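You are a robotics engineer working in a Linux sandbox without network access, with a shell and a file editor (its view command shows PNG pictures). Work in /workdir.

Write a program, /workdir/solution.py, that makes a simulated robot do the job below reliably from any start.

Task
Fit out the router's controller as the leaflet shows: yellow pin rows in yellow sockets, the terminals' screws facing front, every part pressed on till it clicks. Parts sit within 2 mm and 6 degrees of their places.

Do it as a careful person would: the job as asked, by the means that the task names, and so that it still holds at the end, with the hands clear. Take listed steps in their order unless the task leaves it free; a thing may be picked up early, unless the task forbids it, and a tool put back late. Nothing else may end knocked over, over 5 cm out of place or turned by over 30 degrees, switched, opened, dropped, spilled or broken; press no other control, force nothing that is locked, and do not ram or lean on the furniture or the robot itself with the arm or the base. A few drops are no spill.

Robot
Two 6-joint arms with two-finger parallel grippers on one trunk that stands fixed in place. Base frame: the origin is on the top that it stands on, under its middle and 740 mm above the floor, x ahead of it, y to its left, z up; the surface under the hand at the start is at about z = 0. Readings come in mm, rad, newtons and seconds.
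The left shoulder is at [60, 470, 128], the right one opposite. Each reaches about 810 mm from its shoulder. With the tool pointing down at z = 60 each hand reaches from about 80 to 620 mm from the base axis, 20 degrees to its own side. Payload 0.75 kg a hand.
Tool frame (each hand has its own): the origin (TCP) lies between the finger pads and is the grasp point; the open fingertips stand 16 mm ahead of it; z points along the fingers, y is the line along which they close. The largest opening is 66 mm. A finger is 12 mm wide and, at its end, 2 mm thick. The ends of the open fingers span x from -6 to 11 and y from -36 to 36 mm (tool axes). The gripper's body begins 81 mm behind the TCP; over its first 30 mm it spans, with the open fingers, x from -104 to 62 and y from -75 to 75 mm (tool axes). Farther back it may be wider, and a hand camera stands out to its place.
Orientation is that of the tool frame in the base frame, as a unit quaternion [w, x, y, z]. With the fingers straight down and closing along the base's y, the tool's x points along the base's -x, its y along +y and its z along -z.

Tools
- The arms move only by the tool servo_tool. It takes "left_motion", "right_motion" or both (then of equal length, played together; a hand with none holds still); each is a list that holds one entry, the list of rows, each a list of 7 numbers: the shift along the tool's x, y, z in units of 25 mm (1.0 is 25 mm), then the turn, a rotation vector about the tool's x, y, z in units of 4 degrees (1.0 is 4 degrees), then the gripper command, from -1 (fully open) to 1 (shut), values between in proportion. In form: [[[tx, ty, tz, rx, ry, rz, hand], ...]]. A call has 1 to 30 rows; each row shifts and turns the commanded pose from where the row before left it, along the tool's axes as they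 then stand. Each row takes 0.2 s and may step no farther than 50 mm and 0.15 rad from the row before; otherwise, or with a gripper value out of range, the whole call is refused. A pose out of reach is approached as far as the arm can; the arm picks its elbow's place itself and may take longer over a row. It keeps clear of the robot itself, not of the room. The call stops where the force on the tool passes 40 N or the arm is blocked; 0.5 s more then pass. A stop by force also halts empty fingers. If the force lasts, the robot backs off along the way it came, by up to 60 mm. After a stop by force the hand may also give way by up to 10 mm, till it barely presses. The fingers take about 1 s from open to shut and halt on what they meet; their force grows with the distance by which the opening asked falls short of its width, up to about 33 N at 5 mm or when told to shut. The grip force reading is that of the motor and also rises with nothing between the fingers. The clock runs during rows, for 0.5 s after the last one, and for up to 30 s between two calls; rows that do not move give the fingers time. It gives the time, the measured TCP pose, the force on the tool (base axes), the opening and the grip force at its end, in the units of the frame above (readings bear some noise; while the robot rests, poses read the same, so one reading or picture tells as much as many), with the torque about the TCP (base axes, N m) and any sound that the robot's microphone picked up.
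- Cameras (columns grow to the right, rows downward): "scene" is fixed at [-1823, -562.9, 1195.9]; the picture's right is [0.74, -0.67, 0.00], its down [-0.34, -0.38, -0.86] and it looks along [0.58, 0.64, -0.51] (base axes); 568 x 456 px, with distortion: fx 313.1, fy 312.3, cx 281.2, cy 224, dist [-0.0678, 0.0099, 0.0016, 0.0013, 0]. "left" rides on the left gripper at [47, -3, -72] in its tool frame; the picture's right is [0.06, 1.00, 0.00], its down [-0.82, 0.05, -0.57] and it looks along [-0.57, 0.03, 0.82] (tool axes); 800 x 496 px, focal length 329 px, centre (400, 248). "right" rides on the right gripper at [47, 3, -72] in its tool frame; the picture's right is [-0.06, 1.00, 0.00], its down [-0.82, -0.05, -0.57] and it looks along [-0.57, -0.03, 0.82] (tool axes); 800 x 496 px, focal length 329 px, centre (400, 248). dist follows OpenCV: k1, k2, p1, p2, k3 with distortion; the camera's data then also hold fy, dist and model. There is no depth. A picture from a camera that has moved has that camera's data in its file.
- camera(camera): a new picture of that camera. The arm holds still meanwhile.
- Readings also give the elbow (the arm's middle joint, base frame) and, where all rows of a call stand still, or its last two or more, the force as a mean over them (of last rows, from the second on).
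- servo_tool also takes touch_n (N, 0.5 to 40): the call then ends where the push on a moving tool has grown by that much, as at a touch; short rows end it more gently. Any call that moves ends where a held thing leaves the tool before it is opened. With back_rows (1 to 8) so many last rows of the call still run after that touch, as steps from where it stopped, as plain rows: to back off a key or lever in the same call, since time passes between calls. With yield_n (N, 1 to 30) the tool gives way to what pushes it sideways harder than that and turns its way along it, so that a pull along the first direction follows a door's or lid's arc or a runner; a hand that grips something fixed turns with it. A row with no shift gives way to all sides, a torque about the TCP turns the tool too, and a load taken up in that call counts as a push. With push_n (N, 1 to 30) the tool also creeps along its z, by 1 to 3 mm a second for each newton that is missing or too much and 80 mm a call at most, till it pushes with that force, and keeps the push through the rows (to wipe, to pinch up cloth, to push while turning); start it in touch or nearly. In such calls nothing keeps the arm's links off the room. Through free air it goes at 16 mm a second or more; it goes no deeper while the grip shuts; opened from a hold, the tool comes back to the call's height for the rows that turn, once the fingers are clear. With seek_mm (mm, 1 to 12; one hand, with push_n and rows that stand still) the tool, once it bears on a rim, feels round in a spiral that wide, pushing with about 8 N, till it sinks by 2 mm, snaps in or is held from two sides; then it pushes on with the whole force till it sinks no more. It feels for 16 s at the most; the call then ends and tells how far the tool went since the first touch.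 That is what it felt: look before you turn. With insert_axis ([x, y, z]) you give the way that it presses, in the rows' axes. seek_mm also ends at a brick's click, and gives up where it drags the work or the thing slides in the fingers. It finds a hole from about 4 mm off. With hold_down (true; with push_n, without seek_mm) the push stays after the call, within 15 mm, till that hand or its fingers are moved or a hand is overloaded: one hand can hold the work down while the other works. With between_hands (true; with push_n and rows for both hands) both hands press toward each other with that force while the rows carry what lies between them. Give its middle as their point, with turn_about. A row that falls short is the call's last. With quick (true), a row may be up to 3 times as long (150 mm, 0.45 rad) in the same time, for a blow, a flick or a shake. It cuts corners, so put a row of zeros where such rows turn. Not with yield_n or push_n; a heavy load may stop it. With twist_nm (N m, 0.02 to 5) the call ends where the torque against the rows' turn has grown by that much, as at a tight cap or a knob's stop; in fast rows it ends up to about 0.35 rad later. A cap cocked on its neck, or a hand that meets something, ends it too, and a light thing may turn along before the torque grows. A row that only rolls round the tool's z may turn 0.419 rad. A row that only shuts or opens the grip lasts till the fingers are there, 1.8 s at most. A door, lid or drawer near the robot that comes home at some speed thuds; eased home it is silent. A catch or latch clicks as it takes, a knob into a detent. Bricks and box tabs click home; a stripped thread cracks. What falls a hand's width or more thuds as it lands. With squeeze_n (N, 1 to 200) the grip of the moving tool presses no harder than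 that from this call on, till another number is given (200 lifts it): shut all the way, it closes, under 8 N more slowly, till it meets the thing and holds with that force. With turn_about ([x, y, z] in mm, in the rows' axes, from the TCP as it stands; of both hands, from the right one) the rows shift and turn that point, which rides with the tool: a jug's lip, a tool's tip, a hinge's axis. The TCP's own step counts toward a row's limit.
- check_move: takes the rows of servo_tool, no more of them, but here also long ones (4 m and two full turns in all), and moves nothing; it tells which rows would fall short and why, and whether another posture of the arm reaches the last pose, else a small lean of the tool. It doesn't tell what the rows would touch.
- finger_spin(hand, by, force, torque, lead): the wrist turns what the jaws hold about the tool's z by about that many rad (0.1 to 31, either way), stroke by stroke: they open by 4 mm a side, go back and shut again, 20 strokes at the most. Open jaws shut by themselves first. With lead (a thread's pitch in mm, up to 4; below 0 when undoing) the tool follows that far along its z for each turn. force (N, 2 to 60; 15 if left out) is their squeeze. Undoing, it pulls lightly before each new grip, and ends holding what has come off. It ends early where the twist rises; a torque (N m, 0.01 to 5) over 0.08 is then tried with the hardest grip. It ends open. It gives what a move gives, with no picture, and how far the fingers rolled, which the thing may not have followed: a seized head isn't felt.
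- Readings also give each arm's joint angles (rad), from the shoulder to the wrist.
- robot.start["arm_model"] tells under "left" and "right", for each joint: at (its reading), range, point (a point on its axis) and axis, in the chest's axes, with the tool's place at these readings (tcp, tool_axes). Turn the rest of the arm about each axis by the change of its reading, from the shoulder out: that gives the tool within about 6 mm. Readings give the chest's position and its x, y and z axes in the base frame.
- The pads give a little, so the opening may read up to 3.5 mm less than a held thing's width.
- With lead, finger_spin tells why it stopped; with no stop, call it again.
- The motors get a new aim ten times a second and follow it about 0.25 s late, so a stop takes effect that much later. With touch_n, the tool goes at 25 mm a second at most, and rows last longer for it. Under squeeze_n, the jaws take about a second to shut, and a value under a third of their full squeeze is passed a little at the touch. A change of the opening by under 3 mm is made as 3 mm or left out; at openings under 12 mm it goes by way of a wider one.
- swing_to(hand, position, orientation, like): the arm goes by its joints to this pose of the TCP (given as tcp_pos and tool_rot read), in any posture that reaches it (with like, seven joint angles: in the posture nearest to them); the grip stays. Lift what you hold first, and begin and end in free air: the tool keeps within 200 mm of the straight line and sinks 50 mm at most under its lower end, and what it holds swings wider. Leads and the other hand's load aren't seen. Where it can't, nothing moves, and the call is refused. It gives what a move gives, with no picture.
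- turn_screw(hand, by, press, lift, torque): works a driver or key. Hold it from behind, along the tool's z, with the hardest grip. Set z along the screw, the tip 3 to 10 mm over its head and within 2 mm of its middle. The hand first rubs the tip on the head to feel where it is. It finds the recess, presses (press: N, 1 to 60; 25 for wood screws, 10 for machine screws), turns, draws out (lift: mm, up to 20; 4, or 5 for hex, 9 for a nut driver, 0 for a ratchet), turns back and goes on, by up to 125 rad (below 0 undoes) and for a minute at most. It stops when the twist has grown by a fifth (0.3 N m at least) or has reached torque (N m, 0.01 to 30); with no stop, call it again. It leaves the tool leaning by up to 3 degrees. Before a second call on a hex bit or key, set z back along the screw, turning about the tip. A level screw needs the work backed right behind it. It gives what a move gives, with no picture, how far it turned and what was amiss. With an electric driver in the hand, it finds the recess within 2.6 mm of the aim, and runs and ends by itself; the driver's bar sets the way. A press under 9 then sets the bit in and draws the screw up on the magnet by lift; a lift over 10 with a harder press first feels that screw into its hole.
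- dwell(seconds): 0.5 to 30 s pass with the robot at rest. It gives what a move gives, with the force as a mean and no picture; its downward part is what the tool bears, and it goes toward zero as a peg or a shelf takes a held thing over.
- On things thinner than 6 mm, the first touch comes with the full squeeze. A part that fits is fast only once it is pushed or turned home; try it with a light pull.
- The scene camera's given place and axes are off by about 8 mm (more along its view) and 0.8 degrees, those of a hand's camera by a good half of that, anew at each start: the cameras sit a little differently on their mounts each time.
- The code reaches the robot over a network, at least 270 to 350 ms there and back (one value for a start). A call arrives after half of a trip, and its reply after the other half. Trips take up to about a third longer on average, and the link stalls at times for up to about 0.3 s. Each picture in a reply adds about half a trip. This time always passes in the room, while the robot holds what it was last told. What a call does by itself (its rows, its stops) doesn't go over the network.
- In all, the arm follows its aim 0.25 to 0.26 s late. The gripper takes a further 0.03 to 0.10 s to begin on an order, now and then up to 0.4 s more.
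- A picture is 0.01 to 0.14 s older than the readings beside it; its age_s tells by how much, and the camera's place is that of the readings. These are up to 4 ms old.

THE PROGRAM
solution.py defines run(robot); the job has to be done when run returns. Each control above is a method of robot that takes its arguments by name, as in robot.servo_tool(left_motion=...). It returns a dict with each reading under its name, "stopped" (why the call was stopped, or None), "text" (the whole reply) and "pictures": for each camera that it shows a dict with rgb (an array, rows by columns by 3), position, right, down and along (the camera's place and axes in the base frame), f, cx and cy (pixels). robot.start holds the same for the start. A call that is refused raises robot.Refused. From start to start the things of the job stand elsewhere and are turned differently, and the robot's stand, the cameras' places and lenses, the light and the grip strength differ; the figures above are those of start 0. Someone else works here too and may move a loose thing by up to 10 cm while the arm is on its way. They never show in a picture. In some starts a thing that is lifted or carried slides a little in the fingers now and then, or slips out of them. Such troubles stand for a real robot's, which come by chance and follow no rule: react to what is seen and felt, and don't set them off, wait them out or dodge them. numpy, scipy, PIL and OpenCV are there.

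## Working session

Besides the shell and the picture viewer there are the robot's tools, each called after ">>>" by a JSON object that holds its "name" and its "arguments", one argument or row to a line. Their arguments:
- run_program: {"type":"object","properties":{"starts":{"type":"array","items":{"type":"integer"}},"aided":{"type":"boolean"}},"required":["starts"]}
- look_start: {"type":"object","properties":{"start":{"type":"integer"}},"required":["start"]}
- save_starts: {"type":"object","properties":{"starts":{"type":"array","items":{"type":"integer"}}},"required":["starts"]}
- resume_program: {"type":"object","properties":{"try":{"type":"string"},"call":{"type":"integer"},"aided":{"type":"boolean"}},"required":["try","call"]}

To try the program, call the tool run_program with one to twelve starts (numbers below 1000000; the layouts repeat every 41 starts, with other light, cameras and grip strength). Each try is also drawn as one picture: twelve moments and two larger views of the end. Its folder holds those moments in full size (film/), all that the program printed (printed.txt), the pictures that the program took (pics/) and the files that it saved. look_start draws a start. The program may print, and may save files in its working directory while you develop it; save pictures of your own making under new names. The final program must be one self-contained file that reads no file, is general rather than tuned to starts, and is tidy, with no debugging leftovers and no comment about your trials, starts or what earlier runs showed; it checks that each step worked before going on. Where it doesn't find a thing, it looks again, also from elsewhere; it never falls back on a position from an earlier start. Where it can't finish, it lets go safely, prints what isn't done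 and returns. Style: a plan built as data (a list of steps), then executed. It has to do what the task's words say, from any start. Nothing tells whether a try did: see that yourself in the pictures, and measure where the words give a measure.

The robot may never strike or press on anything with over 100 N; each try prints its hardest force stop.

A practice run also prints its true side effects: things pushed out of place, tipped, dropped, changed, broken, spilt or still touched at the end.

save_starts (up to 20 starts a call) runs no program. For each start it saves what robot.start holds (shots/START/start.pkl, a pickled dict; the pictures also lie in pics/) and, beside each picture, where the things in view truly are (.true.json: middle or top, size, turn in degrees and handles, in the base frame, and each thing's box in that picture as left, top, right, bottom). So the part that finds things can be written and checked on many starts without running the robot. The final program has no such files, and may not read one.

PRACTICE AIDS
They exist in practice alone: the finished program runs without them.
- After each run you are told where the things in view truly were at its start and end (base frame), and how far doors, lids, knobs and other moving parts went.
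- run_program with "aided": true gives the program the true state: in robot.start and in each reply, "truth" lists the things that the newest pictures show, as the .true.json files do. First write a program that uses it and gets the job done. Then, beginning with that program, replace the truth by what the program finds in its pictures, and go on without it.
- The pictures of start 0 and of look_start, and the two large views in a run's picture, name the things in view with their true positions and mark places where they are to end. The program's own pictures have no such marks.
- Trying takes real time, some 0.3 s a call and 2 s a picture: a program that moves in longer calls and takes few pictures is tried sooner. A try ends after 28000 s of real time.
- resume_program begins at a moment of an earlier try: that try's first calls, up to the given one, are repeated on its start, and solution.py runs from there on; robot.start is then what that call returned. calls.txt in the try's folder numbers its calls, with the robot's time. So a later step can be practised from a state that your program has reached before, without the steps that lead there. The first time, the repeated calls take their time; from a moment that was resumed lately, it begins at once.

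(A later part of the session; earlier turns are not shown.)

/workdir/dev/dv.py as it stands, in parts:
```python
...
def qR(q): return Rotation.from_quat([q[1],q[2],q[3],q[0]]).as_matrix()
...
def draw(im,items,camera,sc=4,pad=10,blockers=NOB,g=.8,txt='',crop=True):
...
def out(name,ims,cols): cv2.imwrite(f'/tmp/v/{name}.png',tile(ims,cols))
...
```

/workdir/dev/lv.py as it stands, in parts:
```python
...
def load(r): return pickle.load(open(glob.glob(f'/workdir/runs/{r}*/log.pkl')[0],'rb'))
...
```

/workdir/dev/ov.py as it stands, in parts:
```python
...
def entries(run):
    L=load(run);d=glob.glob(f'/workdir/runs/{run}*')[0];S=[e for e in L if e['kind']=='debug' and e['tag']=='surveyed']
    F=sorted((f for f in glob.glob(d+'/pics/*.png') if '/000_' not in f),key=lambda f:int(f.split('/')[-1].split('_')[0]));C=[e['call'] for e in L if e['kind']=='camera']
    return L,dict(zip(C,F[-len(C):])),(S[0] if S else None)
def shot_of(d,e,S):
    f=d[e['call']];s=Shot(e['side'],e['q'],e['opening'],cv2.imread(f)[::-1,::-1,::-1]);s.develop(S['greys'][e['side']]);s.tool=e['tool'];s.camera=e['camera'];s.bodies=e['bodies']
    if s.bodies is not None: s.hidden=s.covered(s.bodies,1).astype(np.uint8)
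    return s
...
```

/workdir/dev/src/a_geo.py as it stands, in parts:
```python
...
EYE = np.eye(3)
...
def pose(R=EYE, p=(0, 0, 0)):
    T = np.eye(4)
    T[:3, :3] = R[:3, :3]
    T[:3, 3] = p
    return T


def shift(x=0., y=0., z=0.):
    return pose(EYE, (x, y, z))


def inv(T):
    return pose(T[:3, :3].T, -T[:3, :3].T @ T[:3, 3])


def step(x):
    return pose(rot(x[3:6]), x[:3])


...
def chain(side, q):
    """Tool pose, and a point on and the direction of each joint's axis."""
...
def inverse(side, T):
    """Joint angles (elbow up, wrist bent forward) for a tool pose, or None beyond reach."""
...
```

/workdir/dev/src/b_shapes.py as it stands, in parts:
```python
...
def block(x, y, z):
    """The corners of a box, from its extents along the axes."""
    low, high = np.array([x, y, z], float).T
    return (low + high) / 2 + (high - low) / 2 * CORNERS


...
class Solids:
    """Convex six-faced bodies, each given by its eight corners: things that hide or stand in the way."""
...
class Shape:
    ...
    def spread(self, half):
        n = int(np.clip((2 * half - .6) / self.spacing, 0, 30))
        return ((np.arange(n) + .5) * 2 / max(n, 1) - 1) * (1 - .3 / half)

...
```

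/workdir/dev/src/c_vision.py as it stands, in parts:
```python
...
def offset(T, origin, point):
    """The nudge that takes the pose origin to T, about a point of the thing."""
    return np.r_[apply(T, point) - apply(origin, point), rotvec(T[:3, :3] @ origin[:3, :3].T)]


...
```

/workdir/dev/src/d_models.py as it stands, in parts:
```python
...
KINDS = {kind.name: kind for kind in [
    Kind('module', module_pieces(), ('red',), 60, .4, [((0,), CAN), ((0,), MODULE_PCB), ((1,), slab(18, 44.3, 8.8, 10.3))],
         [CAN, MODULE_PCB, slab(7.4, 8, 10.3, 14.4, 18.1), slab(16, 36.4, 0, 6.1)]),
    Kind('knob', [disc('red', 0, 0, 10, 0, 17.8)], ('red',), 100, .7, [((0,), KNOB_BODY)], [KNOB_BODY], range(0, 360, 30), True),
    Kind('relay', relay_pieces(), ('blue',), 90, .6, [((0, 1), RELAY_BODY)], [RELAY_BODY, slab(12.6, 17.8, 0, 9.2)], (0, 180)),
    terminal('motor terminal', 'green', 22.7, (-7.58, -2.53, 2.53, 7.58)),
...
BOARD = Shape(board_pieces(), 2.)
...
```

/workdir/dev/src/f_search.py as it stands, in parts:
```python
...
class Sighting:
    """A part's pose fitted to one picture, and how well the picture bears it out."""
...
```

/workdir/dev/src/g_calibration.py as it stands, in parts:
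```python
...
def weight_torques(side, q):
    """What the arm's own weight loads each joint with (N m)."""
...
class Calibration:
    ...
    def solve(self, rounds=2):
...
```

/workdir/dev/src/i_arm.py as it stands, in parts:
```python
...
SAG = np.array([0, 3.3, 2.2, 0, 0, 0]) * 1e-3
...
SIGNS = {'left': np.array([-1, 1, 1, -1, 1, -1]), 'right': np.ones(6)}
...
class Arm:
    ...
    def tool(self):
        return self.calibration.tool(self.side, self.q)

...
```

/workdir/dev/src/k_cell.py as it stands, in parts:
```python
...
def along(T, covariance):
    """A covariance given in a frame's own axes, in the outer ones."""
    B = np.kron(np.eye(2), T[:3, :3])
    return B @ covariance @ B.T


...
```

```bash
cd /workdir; for s in 5 6; do echo == $s; grep -E "^(try|tool in|TROUBLE)" runs/013_start$s/printed.txt | cut -c1-190; done
```

```text
== 5
TROUBLE the motor terminal is not where it was []
tool in seat [-0.1, -4.3, 27.1, -126.5, -125.3, -2.5] left
try 0 48 off [ 0. -0.] hover [-0.0, 0.4, 12.3, -0.2, -0.2, -0.0] down [0.0, 0.3, 7.7, 0.2, -0.0, -0.0] dq [-0.0, 12.0, -6.0, 0.0, 2.0, -0.0] [-1.7, 3.1, 2.9] None
try 1 54 off [-0. -0.] hover [1.3, -1.3, 16.3, -0.5, -0.5, -0.0] down [0.1, 0.4, 5.4, 0.5, -0.0, -0.1] dq [-1.0, 21.0, -0.0, -0.0, -1.0, -0.0] [-3.3, 9.2, 0.3] None
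try 2 60 off [0.8 1.1] hover [0.8, -0.3, 12.2, -0.2, -0.2, -0.0] down [0.5, 0.7, 8.2, 0.2, 0.0, -0.0] dq [0.0, 6.0, 3.0, -0.0, -1.0, -0.0] [-6.3, 13.0, -1.2] None
try 3 66 off [0.3 0.6] hover [2.0, -0.9, 16.4, -0.6, -0.5, 0.0] down [1.0, 0.8, 7.5, 0.2, -0.2, -0.0] dq [-1.0, 14.0, 4.0, 0.0, -3.0, -1.0] [0.8, -1.3, 5.1] None
try 4 72 off [0.1 1.1] hover [0.5, -0.1, 14.7, -0.4, -0.2, -0.1] down [0.5, 0.4, 7.8, 0.2, 0.1, -0.1] dq [-0.0, 13.0, 0.0, -0.0, -4.0, -0.0] [-3.3, 8.5, 0.8] None
try 5 78 off [ 0.8 -1.3] hover [1.9, -2.4, 15.2, -0.6, -0.5, 0.1] down [1.7, -1.9, 8.7, -0.0, -0.3, 0.1] dq [-0.0, 13.0, -2.0, 0.0, -1.0, -0.0] [-3.7, 11.7, 3.8] None
try 6 84 off [ 0.9 -1.2] hover [1.7, -2.8, 16.2, -0.5, -0.3, 0.1] down [1.3, -1.7, 8.4, 0.2, -0.1, 0.1] dq [0.0, 14.0, -0.0, -0.0, -1.0, 0.0] [-3.6, 10.4, 4.3] None
try 7 90 off [ 0.6 -0.8] hover [1.6, -1.9, 16.2, -0.6, -0.6, 0.0] down [0.9, -0.7, 7.4, 0.3, -0.3, 0.0] dq [-0.0, 16.0, 0.0, 1.0, -1.0, -1.0] [-4.5, 10.6, 4.9] None
try 8 96 off [0.9 0.1] hover [1.0, -0.6, 16.0, -0.4, -0.5, 0.1] down [0.3, -0.2, 6.4, 0.6, 0.0, 0.1] dq [-0.0, 25.0, -12.0, -1.0, 5.0, 0.0] [-7.3, 16.9, 2.5] None
try 9 102 off [-0.5 -0.2] hover [0.2, -0.3, 11.8, 0.0, -0.3, 0.1] down [0.2, -0.8, 10.9, -0.1, -0.4, 0.1] dq [-0.0, 1.0, 1.0, -0.0, -3.0, 1.0] [-1.1, 2.6, 2.7] None
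try 10 108 off [-1.2 -1. ] hover [-0.1, -2.6, 16.5, -0.6, -0.4, 0.0] down [-0.5, -1.6, 8.3, 0.2, -0.2, 0.1] dq [-0.0, 18.0, -5.0, 0.0, 2.0, 0.0] [-3.7, 7.6, 5.6] None
try 11 114 off [0.4 0.4] hover [1.7, -1.0, 14.3, -0.1, -0.4, 0.1] down [1.3, -0.2, 10.4, 0.3, -0.2, 0.1] dq [-0.0, 8.0, -1.0, -0.0, 1.0, -0.0] [2.3, -4.2, 3.2] None
try 12 120 off [ 0.3 -0.3] hover [1.4, -2.1, 18.0, -0.4, -0.5, 0.1] down [0.7, -0.8, 7.8, 0.3, -0.2, 0.1] dq [-0.0, 17.0, 2.0, 0.0, -4.0, 0.0] [0.2, -1.0, 2.5] None
try 13 126 off [1.3 1.3] hover [1.4, 0.8, 13.7, -0.1, -0.2, 0.2] down [1.0, 1.6, 9.1, 0.3, -0.0, 0.1] dq [-0.0, 7.0, 1.0, 0.0, -1.0, -0.0] [-3.2, 9.4, 1.1] None
try 14 132 off [0.5 0.4] hover [1.0, -0.5, 18.2, -0.4, -0.6, 0.1] down [0.2, 0.3, 5.5, 0.6, -0.1, 0.0] dq [-1.0, 22.0, 1.0, -0.0, -6.0, -1.0] [-5.2, 12.5, -0.4] None
try 15 138 off [ 0.5 -0.3] hover [1.1, -2.9, 18.1, -0.7, -0.6, 0.0] down [0.1, -0.8, 8.3, 0.3, -0.2, 0.0] dq [-0.0, 17.0, 2.0, 0.0, -1.0, 0.0] [-0.7, 1.4, 3.0] None
try 16 144 off [-0.9  0.6] hover [-0.4, -2.0, 20.0, -0.8, -0.5, -0.0] down [-0.9, -0.0, 7.5, 0.4, -0.0, -0.0] dq [0.0, 24.0, -4.0, 0.0, 1.0, -0.0] [-7.1, 15.5, 0.7] None
try 17 150 off [ 0.1 -0.5] hover [0.6, -2.6, 16.7, -0.6, -0.4, 0.0] down [-0.1, -1.1, 7.9, 0.3, 0.0, -0.0] dq [-1.0, 18.0, -3.0, -0.0, 2.0, -0.0] [0.0, 0.1, 5.7] None
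try 18 156 off [-0.  1.] hover [0.5, -1.4, 17.6, -0.6, -0.5, -0.1] down [-0.8, -0.3, 8.1, 0.4, -0.2, -0.1] dq [-2.0, 22.0, -8.0, 0.0, 5.0, -1.0] [-0.5, 2.3, 1.9] None
try 19 162 off [ 1.1 -0.4] hover [1.2, -3.0, 18.5, -0.5, -0.4, -0.0] down [0.8, -2.2, 11.6, 0.1, -0.2, -0.0] dq [-0.0, 11.0, 4.0, 0.0, -4.0, -0.0] [0.0, -0.9, 3.6] None
try 20 168 off [ 0.2 -0.5] hover [0.4, -1.0, 13.7, 0.1, -0.4, 0.3] down [-0.4, -1.2, 9.7, 0.4, -0.3, 0.2] dq [-2.0, 10.0, -6.0, 0.0, 3.0, -0.0] [-6.6, 16.9, -1.4] None
try 21 174 off [ 0.2 -0.4] hover [0.2, -3.0, 17.9, -0.3, -0.5, 0.2] down [-0.3, -1.9, 10.7, 0.2, -0.3, 0.2] dq [0.0, 11.0, 3.0, 0.0, -4.0, 1.0] [1.8, -3.4, 3.4] None
TROUBLE done []
== 6
tool in seat [0.1, -8.1, 22.8, -119.0, -119.0, -16.1] right
try 0 44 off [ 0. -0.] hover [-1.7, 0.2, 6.3, 0.4, -0.5, -0.2] down [-0.8, -0.1, 5.1, 0.3, -0.5, -0.2] dq [-2.0, 1.0, 3.0, 1.0, -3.0, -2.0] [-0.1, -2.8, 4.9] None
try 1 50 off [-0. -0.] hover [0.6, 0.2, 11.4, 0.5, 0.1, -0.1] down [-0.1, -0.5, 2.8, -0.2, 0.0, -0.2] dq [0.0, 16.0, -2.0, -1.0, -1.0, 1.0] [1.1, 0.0, 3.0] None
try 2 56 off [0.8 1.1] hover [0.8, 1.4, 10.8, 0.5, -0.4, -0.3] down [0.6, 1.2, 5.4, 0.1, -0.0, 0.0] dq [-1.0, 12.0, -6.0, 4.0, 5.0, -7.0] [-5.4, -10.1, 4.7] None
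try 3 62 off [0.3 0.6] hover [-0.3, 1.1, 8.4, 0.3, -0.0, 0.1] down [-0.2, 0.5, 6.3, 0.2, -0.2, 0.1] dq [-0.0, 0.0, 6.0, -2.0, -6.0, 0.0] [1.7, 3.3, 2.6] None
try 4 68 off [0.1 1.1] hover [0.6, 1.3, 11.7, 0.5, -0.1, -0.2] down [0.9, 1.2, 5.9, -0.1, -0.2, 0.1] dq [0.0, 10.0, -1.0, -4.0, -2.0, -3.0] [-4.6, -9.9, 0.6] None
try 5 74 off [ 0.8 -1.3] hover [-0.0, -1.1, 5.7, -0.3, -0.2, 0.2] down [-0.2, -0.9, 5.5, -0.4, -0.2, 0.2] dq [0.0, -0.0, 1.0, 1.0, -1.0, 0.0] [-3.2, -5.3, -0.3] None
try 6 80 off [ 0.9 -1.2] hover [-0.2, 0.0, 9.2, 0.4, -0.2, -0.1] down [-0.3, -0.5, 4.4, -0.1, -0.0, -0.1] dq [0.0, 9.0, -1.0, -2.0, 0.0, 1.0] [-5.8, -9.6, 0.8] None
try 7 86 off [ 0.6 -0.8] hover [0.8, 0.9, 10.6, -0.0, 0.1, 0.3] down [0.1, -0.0, 4.1, -0.3, -0.2, 0.0] dq [0.0, 10.0, 2.0, -2.0, -3.0, 1.0] [-3.5, -5.1, 1.5] None
try 8 92 off [0.9 0.1] hover [0.7, 1.1, 12.6, 0.8, -0.2, 0.0] down [0.2, 0.0, 4.3, -0.0, -0.0, 0.0] dq [-0.0, 11.0, 7.0, -1.0, -5.0, 0.0] [0.8, 1.2, 5.0] None
try 9 98 off [-0.5 -0.2] hover [-0.5, 0.7, 9.6, 0.6, -0.2, -0.1] down [-0.7, -0.3, 5.2, -0.2, -0.2, -0.0] dq [0.0, 7.0, -0.0, -4.0, 3.0, 1.0] [-3.9, -7.8, 1.2] None
try 10 104 off [-1.2 -1. ] hover [-1.5, -1.5, 6.9, 0.1, -0.2, -0.0] down [-1.1, -0.1, 5.2, -0.2, -0.1, -0.0] dq [0.0, 11.0, -14.0, 1.0, 6.0, 3.0] [-7.9, -14.4, -0.4] None
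try 11 110 off [0.4 0.4] hover [0.8, 0.2, 11.3, 0.5, -0.5, -0.1] down [0.0, 0.2, 4.4, -0.1, -0.1, -0.1] dq [-1.0, 11.0, 1.0, 3.0, -1.0, 0.0] [-5.1, -10.8, 4.0] None
try 12 116 off [ 0.3 -0.3] hover [0.7, 0.5, 9.2, 0.0, -0.3, 0.1] down [0.1, 0.4, 5.6, 0.0, -0.1, -0.1] dq [0.0, 6.0, 0.0, 2.0, -1.0, -0.0] [-5.2, -7.3, -0.4] None
try 13 122 off [1.3 1.3] hover [0.9, 1.6, 12.7, 0.4, -0.4, 0.0] down [0.6, 1.5, 5.6, -0.4, -0.1, 0.0] dq [0.0, 13.0, -3.0, -1.0, 0.0, 2.0] [-9.9, -17.2, 0.6] None
try 14 128 off [0.5 0.4] hover [0.5, 1.0, 7.0, 0.1, -0.3, -0.1] down [0.4, 0.5, 6.0, 0.0, -0.3, -0.1] dq [0.0, 3.0, -4.0, -3.0, 4.0, 1.0] [-0.9, -1.4, 1.8] None
try 15 134 off [ 0.5 -0.3] hover [0.1, 0.3, 8.4, -0.1, -0.3, 0.0] down [0.1, 0.3, 4.6, -0.3, -0.0, -0.0] dq [-0.0, 10.0, -6.0, 1.0, 3.0, 0.0] [-5.7, -10.8, 0.8] None
try 16 140 off [-0.9  0.6] hover [-1.4, 1.8, 9.9, -0.0, -0.4, 0.2] down [-1.2, 1.3, 6.6, 0.2, -0.3, 0.1] dq [-1.0, -0.0, 10.0, 3.0, -11.0, -4.0] [1.5, 2.8, 3.1] None
try 17 146 off [ 0.1 -0.5] hover [0.1, -0.2, 8.2, -0.1, -0.4, -0.0] down [-0.4, 0.3, 6.3, -0.1, -0.2, -0.0] dq [0.0, 4.0, -1.0, 3.0, -1.0, 1.0] [-1.4, -3.0, 1.7] None
try 18 152 off [-0.  1.] hover [0.6, 2.5, 10.8, 0.2, 0.4, 0.3] down [0.0, 1.5, 5.5, -0.1, -0.1, -0.1] dq [-1.0, 14.0, -4.0, -1.0, 2.0, -1.0] [-3.7, -6.3, 5.7] None
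try 19 158 off [ 1.1 -0.4] hover [0.9, -0.1, 7.7, 0.2, -0.2, -0.1] down [1.3, -0.1, 6.7, 0.1, -0.3, -0.0] dq [0.0, 1.0, 2.0, -2.0, -2.0, 0.0] [-1.9, -3.3, 2.1] None
try 20 164 off [ 0.2 -0.5] hover [-0.2, 0.9, 8.4, 0.3, -0.3, 0.1] down [-0.9, 0.6, 5.8, 0.2, -0.2, 0.1] dq [-1.0, -0.0, 9.0, 2.0, -7.0, -2.0] [1.5, 3.0, 2.6] None
try 21 170 off [ 0.2 -0.4] hover [0.3, 0.0, 8.2, 0.2, -0.3, 0.2] down [0.4, -0.4, 4.6, -0.2, -0.1, 0.1] dq [0.0, 7.0, -3.0, -2.0, 4.0, 2.0] [-8.7, -14.8, -2.7] None
TROUBLE done []
```

View /workdir/start0/pics/000_scene.png

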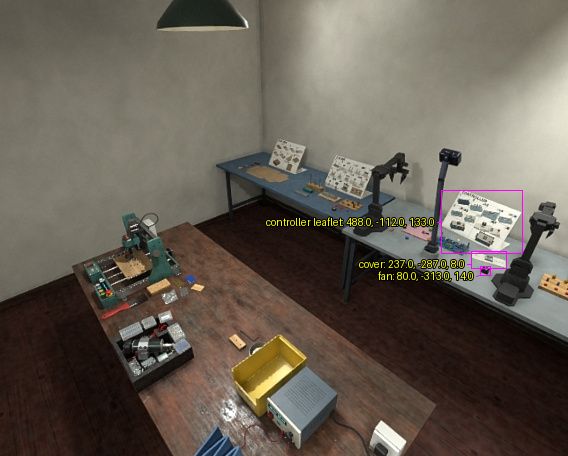

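```bash
cd /workdir/dev; cat lv.py | head -30; cat t31.py | head -40; sed -n 1,40p ../runs/013_start0/printed.txt | cut -c1-170 | grep -v "^try"
```

```text
#!/usr/bin/env python3
# lv.py run out scale cols sel[:x0,y0,x1,y1[:gamma]] ...  sel = log index, or tag name (all with the tag)
import sys,cv2,numpy as np,pickle,glob
def tile(ims,cols):
    H=max(i.shape[0] for i in ims);W=max(i.shape[1] for i in ims)
    o=np.zeros(((len(ims)+cols-1)//cols*H,cols*W,3),np.uint8)
    for k,i in enumerate(ims): o[k//cols*H:k//cols*H+i.shape[0],k%cols*W:k%cols*W+i.shape[1]]=i
    return o
def load(r): return pickle.load(open(glob.glob(f'/workdir/runs/{r}*/log.pkl')[0],'rb'))
def rgb(e): return e['pic']['rgb'] if 'pic' in e else list(e['o']['pictures'].values())[0]['rgb']
if __name__=='__main__':
    L=load(sys.argv[1]);sc=float(sys.argv[3]);cols=int(sys.argv[4]);ims=[]
    for a in sys.argv[5:]:
      sel,*c=a.split(':')
      for i in ([int(sel)] if sel.isdigit() else [i for i,e in enumerate(L) if e['kind']=='camera' and (e.get('tag')==sel or sel=='all')]):
        im=rgb(L[i])[::-1,::-1,::-1].copy()
        if len(c)>1: im=(255*(im/255.)**float(c[1])).astype(np.uint8)
        if c and c[0]:
            x0,y0,x1,y1=map(int,c[0].split(','));im=im[y0:y1,x0:x1]
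        im=cv2.resize(im,None,fx=sc,fy=sc,interpolation=cv2.INTER_CUBIC if sc>=1 else cv2.INTER_AREA)
        cv2.putText(im,f"{i} {L[i].get('tag','')}",(4,20),0,.55,(0,255,255),1)
        ims.append(im)
    cv2.imwrite('/tmp/v/'+sys.argv[2]+'.png',tile(ims,cols))
from dv import *
def jr(o,side): return np.delete(np.array(o[side+'_joint angles']),2)*SIGNS[side]
def calls(run,side):
    L=load(run);T=None;D=[]
    for e in L:
        if e['kind']=='swing_to' and e['args']['hand']==side: a=e['args'];T=pose(qR(a['orientation']),a['position']);qp=jr(e['o'],side)
        if e['kind']=='servo_tool' and side+'_motion' in e['args'] and T is not None:
            if e['o']['stopped'] or any('reach' in k for k in e['o']) or len(e['args'])>1: T=None;continue
            Q=[inverse(side,T)]
            for x in np.array(e['args'][side+'_motion'][0]): T=T@step(np.r_[x[:3]*25,np.radians(4*x[3:6])]);Q.append(inverse(side,T))
            q=jr(e['o'],side);D.append(dict(Q=np.array(Q),q0=qp,q=q,tcp=tcp(e['o'],side),call=e.get('call')));qp=q
    return D
if __name__=='__main__':
  im=np.full((900,1560,3),255,np.uint8)
  for r,(run,side) in enumerate([('011_start1','left'),('011_start3','right'),('012_start3','left')]):
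    D=calls(run,side);E=np.array([forward(side,d['q'])[:3,3]-d['tcp'][:3,3] for d in D]);print(run,len(D),E.mean(0),E.std(0),np.std([inverse(side,d['tcp'])-d['q'] for d in D],0)*1e3)
    for j in range(6):
        cx,cy=130+260*j,150+300*r;cv2.line(im,(cx-120,cy),(cx+120,cy),(0,0,0));cv2.line(im,(cx,cy-140),(cx,cy+140),(0,0,0))
        for k in (-20,-10,10,20): cv2.line(im,(cx-120,cy-k*5),(cx+120,cy-k*5),(220,220,220))
        for d in D:
            if len(d['Q'])<4: continue
            sag=(SAG*weight_torques(side,d['q']))[j];x=(d['q']-d['q0'])[j]*1e3;y=(d['Q'][-2,j]+sag-d['q'][j])*1e3
            cv2.circle(im,(int(cx+np.clip(np.sign(x)*np.sqrt(abs(x))*13,-120,120)),int(cy-y*5)),2,(255,0,0) if len(d['Q'])<8 else (0,0,255),-1)
  cv2.imwrite('/tmp/v/o.png',im)
26 surveyed board [ 2.2197e+02 -4.8930e+01  2.0000e-02] mot[275,128,22]0.64 mot[242,233,16]0.94 fus[329,-62,2]0.95 dri[345,294,11]0.83 mod[85,330,9]0.81 mot[178,278,16]0.
28 examine driver trust 0.73 share 1.00 moved [0.6, -0.3, 3.7, -2.1, -2.9, -0.2]
plan 3.884922578701725
30 close_in driver trust 0.61 share 1.00 moved [0.1, 0.7, 0.6, 1.2, 0.3, -0.3]
32 close_in driver trust 0.62 share 1.00 moved [0.8, -0.0, 0.6, 0.8, -3.2, 0.5]
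33 miss miss [0.24, 0.56, -0.24]
34 gripped opening 19.5 width 20.3
36 inspect driver trust 0.47 share 0.85 moved [-1.2, 0.2, 1.4, 0.1, -0.5, -0.5]
pass 0.29840057292910005
39 inspect driver trust 0.50 share 0.88 moved [3.5, -0.0, 2.3, -0.3, 0.3, 0.8]
41 close_in driver trust 0.60 share 1.00 moved [-1.1, -2.5, 6.4, 1.7, -0.4, -0.5]
43 close_in driver trust 0.75 share 1.00 moved [-0.6, 0.2, 0.1, -0.7, -0.4, 0.8]
45 close_in driver trust 0.74 share 1.00 moved [0.1, 1.2, -0.8, -2.1, 0.9, -0.7]
46 miss miss [-0.05, 1.62, -0.44]
47 miss miss [-1.46, 2.75, -0.52]
48 miss miss [-1.28, 2.48, -0.47]
50 gripped opening 10.0 width 11.1
55 inspect driver trust 0.62 share 0.69 moved [0.6, 0.1, 1.0, -0.4, -1.7, 0.4]
tool in seat [5.2, 0.1, 29.8, 0.6, -178.3, 0.6] right
58 inspect driver trust 0.73 share 0.69 moved [0.0, -0.2, 0.6, -0.4, 0.2, 0.2]
58 board edges 0.79 covered False moved [-0.4, 0.9, -0.8, 0.3, 0.1, -0.0]
```

```bash
cd /workdir/dev; export OMP_NUM_THREADS=1 OPENBLAS_NUM_THREADS=1; python3 - <<'E'
from ov import *
L,d,S=entries('013_start0')
print([ (e['call'],e['tag']) for e in L if e['kind']=='debug'][:60])
E
python3 ov.py 013_start0 c inspect:driver 2>&1 | tail -3
```

```text
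[(6, 'survey'), (8, 'survey'), (10, 'survey'), (12, 'survey'), (14, 'survey'), (17, 'survey'), (19, 'survey'), (21, 'survey'), (23, 'survey'), (25, 'survey'), (26, 'surveyed'), (28, 'examine'), (30, 'close_in'), (32, 'close_in'), (33, 'miss'), (34, 'gripped'), (36, 'inspect'), (39, 'inspect'), (41, 'close_in'), (43, 'close_in'), (45, 'close_in'), (46, 'miss'), (47, 'miss'), (48, 'miss'), (50, 'gripped'), (55, 'inspect'), (58, 'inspect'), (58, 'board'), (61, 'inspect'), (61, 'board'), (63, 'inspect'), (63, 'board'), (67, 'inspect'), (67, 'board'), (69, 'inspect'), (69, 'board'), (73, 'inspect'), (73, 'board'), (75, 'inspect'), (75, 'board'), (79, 'inspect'), (79, 'board'), (81, 'inspect'), (81, 'board'), (85, 'inspect'), (85, 'board'), (87, 'inspect'), (87, 'board'), (91, 'inspect'), (91, 'board'), (93, 'inspect'), (93, 'board'), (97, 'inspect'), (97, 'board'), (99, 'inspect'), (99, 'board'), (103, 'inspect'), (103, 'board'), (105, 'inspect'), (105, 'board')]
```

```bash
cd /workdir/dev; export OMP_NUM_THREADS=1 OPENBLAS_NUM_THREADS=1; python3 - <<'E'
from ov import *
L,d,S=entries('013_start0')
D=[e for e in L if e['kind']=='debug' and 'camera' in e]
ims=[]
for call in (55,58,171,105):
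    es=[e for e in D if e['call']==call];s=shot_of(d,es[0],S)
    e=es[0]
    items=[(KINDS['driver'].shape,e['before'])]+[(BOARD,x['T']) for x in es[1:]]
    ims.append(draw(s.image,items,s.camera,5,crop=60,blockers=Solids(s.bodies),txt=str(call)))
    ims.append(draw(s.image,items[:1],s.camera,5,crop=60,blockers=Solids([block((-1e3,1e3),(-1e3,1e3),(-10,60))]),txt=str(call)))
out('o',ims[:2]+ims[4:6],2)
E
```

```text
(no output)
```

View /tmp/v/o.png

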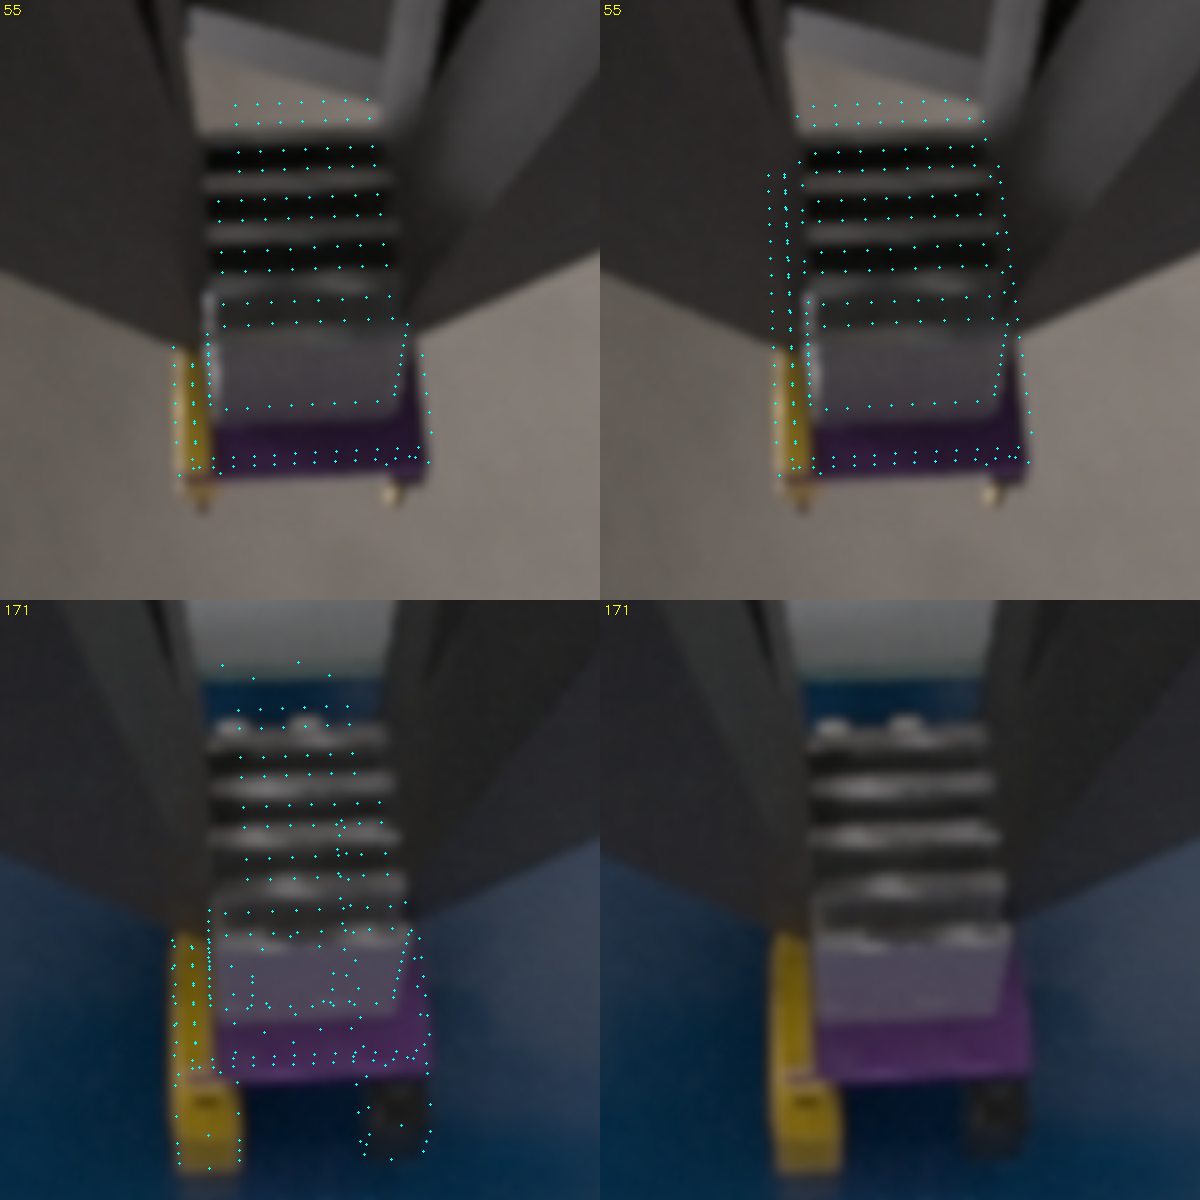

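```bash
cd /workdir/dev; export OMP_NUM_THREADS=1 OPENBLAS_NUM_THREADS=1; cat > t40.py <<'E'
from ov import *
run,name=sys.argv[1:3]
L,d,S=entries(run)
D=[e for e in L if e['kind']=='debug' and 'camera' in e]
kind=KINDS[name];ims=[]
for call in map(int,sys.argv[3:]):
    es=[e for e in D if e['call']==call];s=shot_of(d,es[0],S);e=es[0];R=[]
    for dx in (-3,-1.5,0,1.5,3):
      for dz in (-3,0,3):
        T0=s.tool@shift(dx,0,dz)@inv(s.tool)@e['before']
        seen=Sighting(kind,s,e['before'],along(s.tool,spread([3,.5,3],[1.5,5,1.5])),T0)
        x=offset(seen.T,e['before'],kind.shape.middle);F=s.tool[:3,:3]
        R.append((seen.score,seen.trust,np.r_[x[:3]@F,np.degrees(x[3:]@F)],seen))
    R.sort(key=lambda r:-r[0]);print(call)
    for r in R[:15:2]: print('  ',round(r[0]),round(r[1],2),r[2])
    C=along(inv(s.tool),R[0][3].covariance);print(np.sqrt(np.diag(C))*[1,1,1,57,57,57])
    ims.append(draw(s.image,[(kind.shape,R[0][3].T)],s.camera,5,crop=60,blockers=Solids(s.bodies),txt=str(call)))
out('o',ims,2)
E
python3 t40.py 013_start0 driver 55 58 171 105
```

```text
55
   1869 0.62 [ 0.61  0.09  1.05 -0.34 -1.67  0.32]
   1866 0.62 [ 0.6   0.1   1.05 -0.37 -1.73  0.33]
   1543 0.42 [ 1.37  0.11 -0.8  -0.15  3.66  0.39]
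   1513 0.31 [0.22 0.08 2.16 0.08 0.73 0.31]
   885 0.46 [-2.52 -0.55  1.08 -0.59 -0.84  0.02]
   876 0.45 [-2.55 -0.56  1.1  -0.56 -0.93  0.01]
   781 0.28 [-1.47 -0.53 -2.06  0.29 -3.3  -0.67]
   256 0.11 [-3.44  0.14 -1.61 -0.21  2.82  0.51]
[0.25 0.11 0.5  0.72 0.65 0.74]
58
   2452 0.74 [-0.   -0.21  0.61 -0.43  0.22  0.19]
   2444 0.73 [-0.01 -0.21  0.62 -0.44  0.22  0.18]
   2442 0.73 [-0.   -0.21  0.61 -0.44  0.23  0.18]
   1856 0.54 [ 3.45  0.6  -7.9  -0.48 10.69  0.61]
   1423 0.39 [ 2.    0.58 -4.38 -0.9   4.58  0.29]
   1034 0.45 [-2.9  -0.07  0.08 -0.24  0.62  0.14]
   1010 0.43 [ 2.59 -0.1   1.4   0.69 -1.27  0.55]
   376 0.13 [-2.62  0.62 -1.68  0.17  3.84  0.58]
[0.23 0.12 0.45 0.84 0.53 0.71]
171
   2381 0.67 [ 0.41 -0.    1.33 -0.28 -0.63 -0.22]
   2365 0.66 [ 0.38 -0.01  1.38 -0.28 -0.63 -0.27]
   2350 0.65 [ 0.39 -0.01  1.36 -0.26 -0.64 -0.26]
   1422 0.4 [ 0.86  0.13 -2.96 -0.77  6.41 -0.04]
   1324 0.42 [-0.36  0.14 -1.44 -0.66  4.34 -0.1 ]
   1021 0.45 [4.2  0.32 0.92 0.24 1.05 0.18]
   1003 0.42 [4.19 0.33 0.89 0.13 0.9  0.11]
   651 0.27 [-1.94  0.09 -2.72  0.09  8.15  0.04]
[0.25 0.12 0.5  0.84 0.57 0.72]
105
   2382 0.7 [ 0.02 -0.26  2.14  0.2  -0.66 -0.34]
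   2382 0.7 [ 0.02 -0.26  2.14  0.19 -0.66 -0.35]
   2377 0.7 [ 0.03 -0.26  2.12  0.19 -0.67 -0.34]
   1535 0.44 [-0.62 -0.27 -1.39 -0.57  3.12 -0.35]
   1470 0.5 [-1.66 -0.26 -0.07 -0.27  1.49 -0.32]
   1249 0.55 [-2.94 -0.22  1.   -0.08 -1.86 -0.37]
   920 0.4 [ 3.85 -0.19  1.54  0.99  0.65 -0.08]
   591 0.15 [ 3.54 -0.16  4.35  1.58 12.68 -0.5 ]
[0.22 0.12 0.44 0.69 0.54 0.7 ]
```

View /tmp/v/o.png

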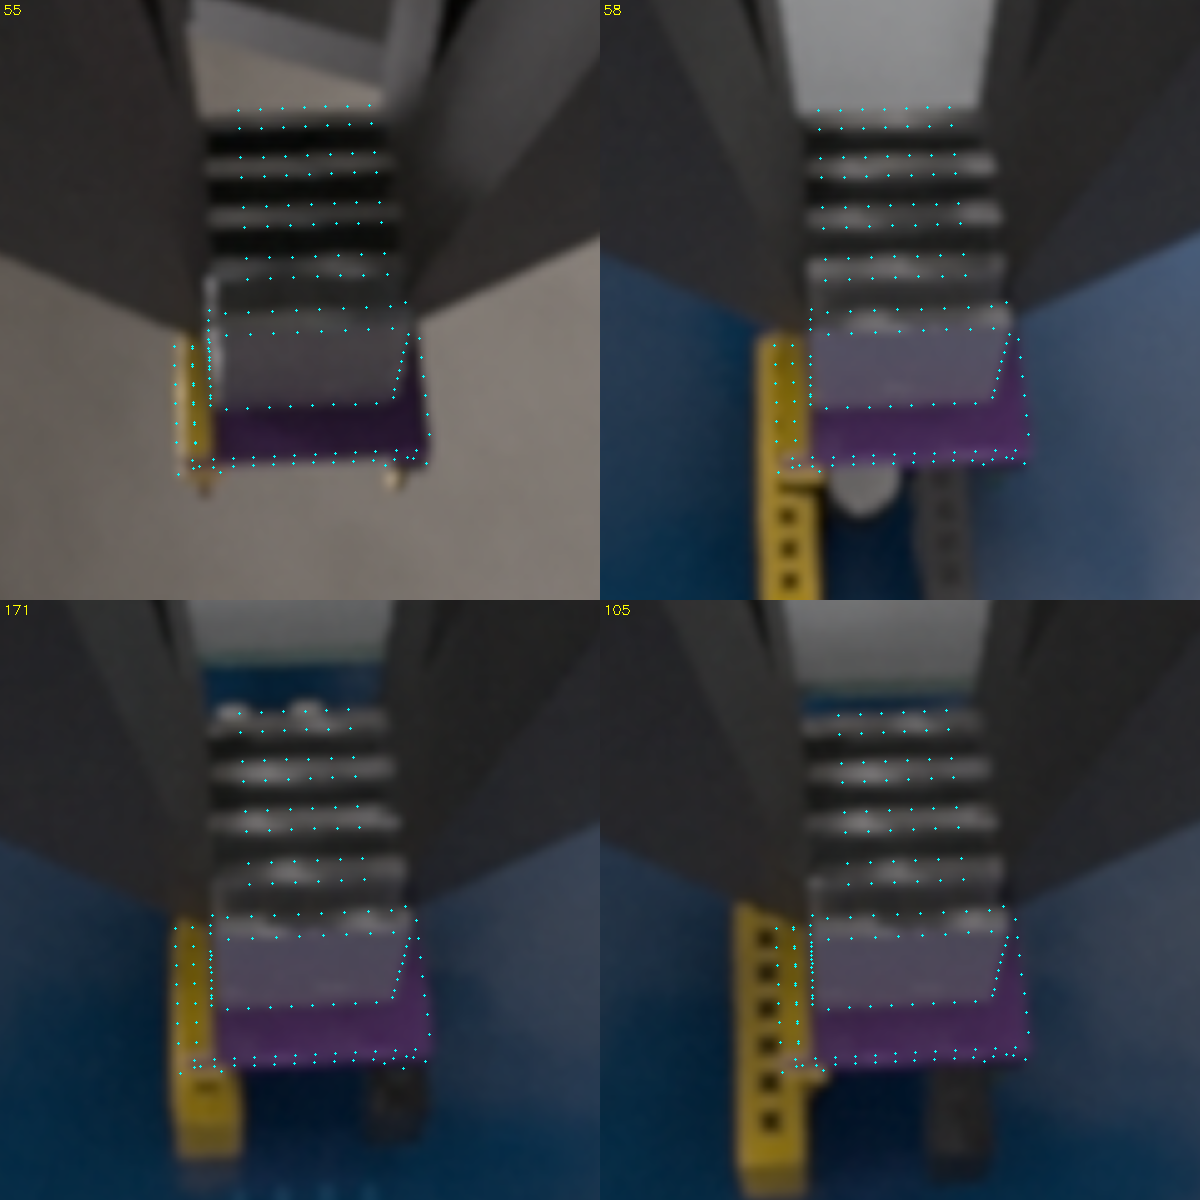

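```bash
cd /workdir/dev; export OMP_NUM_THREADS=1 OPENBLAS_NUM_THREADS=1; cat > t41.py <<'E'
from dv import *
def jr(o,side):
    q=np.delete(o[side+'_joint angles'],2)*SIGNS[side];tool,points,axes=chain(side,q);J=np.cross(axes,tool[:3,3]-points)
    return q+J@np.linalg.solve(J.T@J+1e4*EYE,o[side+'_tcp_pos']-tool[:3,3])
def calls(run,side):
    L=load(run);T=None;D=[]
    for e in L:
        if e['kind']=='swing_to' and e['args']['hand']==side: a=e['args'];T=pose(qR(a['orientation']),a['position']);qp=jr(e['o'],side)
        if e['kind']=='servo_tool' and side+'_motion' in e['args'] and T is not None:
            if e['o']['stopped'] or any('reach' in k for k in e['o']) or len(e['args'])>1: T=None;continue
            Q=[inverse(side,T)]
            for x in np.array(e['args'][side+'_motion'][0]): T=T@step(np.r_[x[:3]*25,np.radians(4*x[3:6])]);Q.append(inverse(side,T))
            q=jr(e['o'],side);tool,p,ax=chain(side,q);J=np.c_[np.cross(ax,tool[:3,3]-p)/1e3,ax]
            D.append(dict(Q=np.array(Q),q0=qp,q=q,tau=J@np.r_[e['o'][side+'_force'],e['o'][side+'_moment']],call=e.get('call'),g=weight_torques(side,q),o=e['o']));qp=q
    return D
if __name__=='__main__':
  for run,side in [('013_start0','right'),('013_start3','left'),('013_start5','left'),('013_start6','right')]:
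    D=calls(run,side);E=np.array([d['Q'][-1]-d['q'] for d in D]);tau=np.array([d['tau'] for d in D]);G=np.array([d['g'] for d in D]);print(run,len(D))
    for j in range(6):
        A=np.c_[tau[:,j],G[:,j]*(j>0),np.ones(len(D))];c,*_=np.linalg.lstsq(A,E[:,j]*1e3,rcond=None);print('  ',j,c,'res',(A@c-E[:,j]*1e3).std().round(2),'sd',(E[:,j]*1e3).std().round(1),'tau sd',tau[:,j].std().round(2))
E
python3 t41.py
```

```text
013_start0 105
   0 [-0.3   0.    1.26] res 1.56 sd 1.6 tau sd 0.52
   1 [-9.39 -3.95  1.41] res 12.69 sd 19.5 tau sd 1.55
   2 [   0.88   31.41 -112.07] res 5.01 sd 5.4 tau sd 1.52
   3 [ -2.23 -16.1    1.01] res 1.8 sd 2.9 tau sd 0.19
   4 [-0.33  9.38  2.94] res 4.4 sd 4.4 tau sd 1.35
   5 [-2.44 -1.36  1.4 ] res 1.92 sd 1.9 tau sd 0.03
013_start3 104
   0 [0.08 0.   0.14] res 1.14 sd 1.1 tau sd 0.26
   1 [-8.54 -2.47 -3.73] res 9.2 sd 16.5 tau sd 1.6
   2 [ 0.5  -6.54 11.18] res 4.64 sd 4.8 tau sd 1.55
   3 [-2.55 -8.01 -0.09] res 1.6 sd 1.6 tau sd 0.11
   4 [-0.38 -7.7   1.89] res 3.39 sd 3.4 tau sd 1.15
   5 [-12.08 769.72  -1.32] res 2.27 sd 2.3 tau sd 0.03Traceback (most recent call last):
  File "/workdir/dev/t41.py", line 18, in <module>
    D=calls(run,side);E=np.array([d['Q'][-1]-d['q'] for d in D]);tau=np.array([d['tau'] for d in D]);G=np.array([d['g'] for d in D]);print(run,len(D))
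  File "/workdir/dev/t41.py", line 14, in calls
    D.append(dict(Q=np.array(Q),q0=qp,q=q,tau=J@np.r_[e['o'][side+'_force'],e['o'][side+'_moment']],call=e.get('call'),g=weight_torques(side,q),o=e['o']));qp=q
                    ~~~~~~~~^^^
ValueError: setting an array element with a sequence. The requested array has an inhomogeneous shape after 1 dimensions. The detected shape was (15,) + inhomogeneous part.
```

```bash
cd /workdir/dev; export OMP_NUM_THREADS=1 OPENBLAS_NUM_THREADS=1; cat > t42.py <<'E'
from t41 import *
import t41
def calls2(run,side):
    L=load(run);T=None;D=[]
    for e in L:
        if e['kind']=='swing_to' and e['args']['hand']==side: a=e['args'];T=pose(qR(a['orientation']),a['position']);qp=jr(e['o'],side)
        if e['kind']=='servo_tool' and side+'_motion' in e['args'] and T is not None:
            if e['o']['stopped'] or any('reach' in k for k in e['o']) or len(e['args'])>1: T=None;continue
            Q=[inverse(side,T)]
            for x in np.array(e['args'][side+'_motion'][0]): T=T@step(np.r_[x[:3]*25,np.radians(4*x[3:6])]);Q.append(inverse(side,T))
            if any(q is None for q in Q): continue
            q=jr(e['o'],side);tool,p,ax=chain(side,q);J=np.c_[np.cross(ax,tool[:3,3]-p)/1e3,ax]
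            D.append(dict(Q=np.array(Q),q0=qp,q=q,J=J,w=np.r_[e['o'][side+'_force'],e['o'][side+'_moment']],call=e.get('call'),g=weight_torques(side,q),o=e['o']));qp=q
    return D
if __name__=='__main__':
  for run,side in [('013_start0','right'),('013_start3','left'),('013_start5','left'),('013_start6','right')]:
    D=calls2(run,side);print(run,len(D))
    for name in ('pos','full'):
        A=[];b=[]
        for d in D:
            E=d['Q'][-1]-d['q']+SAG*d['g'];P=np.linalg.pinv(d['J'][:,:3]) if name=='pos' else np.linalg.inv(d['J'])[:3]
            A.append(-P*E);b.append(d['w'][:3])
        A=np.concatenate(A);b=np.concatenate(b);c,*_=np.linalg.lstsq(A,b,rcond=None);print(name,c,'res',(A@c-b).std().round(2),b.std().round(2))
    A=[];b=[]
    for d in D:
        E=d['Q'][-1]-d['q']+SAG*d['g'];A.append(-np.linalg.inv(d['J'])[3:]*E);b.append(d['w'][3:])
    A=np.concatenate(A);b=np.concatenate(b);c,*_=np.linalg.lstsq(A,b,rcond=None);print('mom',c,'res',(A@c-b).std().round(2),b.std().round(2))
  for d in D[-12:]: print((d['Q'][-1]-d['q']+SAG*d['g'])*1e3,d['w'],d['J']@d['w'])
E
python3 t42.py
```

```text
013_start0 105
pos [  -1.31  123.11 -160.25   44.3    -5.67    0.  ] res 3.53 4.72
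full [  62.53   81.39  -42.71  -13.79  -81.8  -145.18] res 3.09 4.72
mom [-22.76   3.44  -4.54   5.43   7.74   2.49] res 0.13 0.13
013_start3 104
pos [  4.48 129.76 -87.78  91.09 198.55   0.  ] res 3.03 4.23
full [  18.8    74.18  -55.38 2803.63  -97.71  -12.52] res 3.09 4.23
mom [ 1.53 -2.07 -2.31 -8.27  1.88  2.17] res 0.11 0.11
013_start5 104
pos [ 33.49 141.13  32.08  57.18  80.87  -0.  ] res 4.81 5.43
full [ 29.23  69.29 -14.15 641.81  -8.23  10.16] res 4.45 5.43
mom [ 4.16 -1.82 -2.06  7.4   2.71  0.03] res 0.13 0.13
013_start6 103
pos [ 17.96 155.82 305.53  55.04 282.84   0.  ] res 4.03 5.33
full [ -18.27   82.58   80.91  -84.21 -222.23    5.71] res 3.59 5.33
mom [ 17.31   1.29  21.94   1.41 -22.45   1.39] res 0.14 0.14
[-0.39 -8.94  1.45 -1.12 -0.96 -1.4 ] [ 4.2   7.5  -1.8  -0.22  0.07 -0.02] [-0.08  0.72 -1.29 -0.02 -1.39  0.03]
[-0.75 -8.07  1.5   0.76 -1.32 -1.4 ] [-1.7  -2.4  -3.6   0.08 -0.11  0.03] [ 0.23  2.15  1.8  -0.08  0.59 -0.05]
[-0.44 20.2   1.27  1.86  0.09 -1.4 ] [-1.9  -3.3   2.1  -0.25  0.04 -0.01] [ 0.04 -0.74  0.47 -0.07  0.9   0.01]
[ -0.95 -31.85   3.37   3.7   -3.5   -1.4 ] [ 0.6   0.6  -6.5   0.25 -0.13 -0.04] [-0.18  3.43  1.68 -0.12 -0.2   0.02]
[-2.82 -9.52  5.2   0.09 -2.3  -3.43] [-2.4  -2.5  -3.2   0.02 -0.1  -0.06] [0.48 2.   1.83 0.03 0.71 0.04]
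[-1.71 -8.7   4.84  1.45 -1.01 -1.43] [ 4.7   8.1  -0.6  -0.23  0.07  0.01] [-0.15 -0.   -1.87 -0.04 -1.58 -0.  ]
[-2.22 20.72 -3.12  0.25  4.95  0.57] [ 1.5   3.    2.6  -0.33  0.08 -0.03] [ 0.03 -1.4  -1.37 -0.   -0.43  0.04]
[ -1.76 -31.23   2.     0.4   -3.65   2.57] [ 0.1   0.7  -7.5   0.28 -0.13  0.03] [ 0.17  3.99  2.03 -0.05 -0.15 -0.05]
[ 0.11 -7.62  1.58  3.48  0.31 -4.66] [ 2.6   2.3  -2.1  -0.13  0.13  0.04] [-0.64  1.19  0.07 -0.19 -0.39 -0.02]
[ 0.32 -6.9   0.66 -1.46  0.06  3.34] [-0.5  -2.6  -3.6  -0.03 -0.08 -0.02] [-0.49  2.23  1.8  -0.31  0.6   0.  ]
[-0.4  14.58  7.57  1.31 -6.01  2.34] [ -8.7  -14.8   -2.7    0.27  -0.2   -0.03] [ 0.3   2.36  4.81 -0.11  3.13 -0.  ]
[ -0.1  -29.36   6.31   1.39  -5.1    2.34] [ 8.   12.   -3.4  -0.07 -0.04 -0.01] [-0.76  1.12 -2.35 -0.25 -2.66 -0.  ]
```

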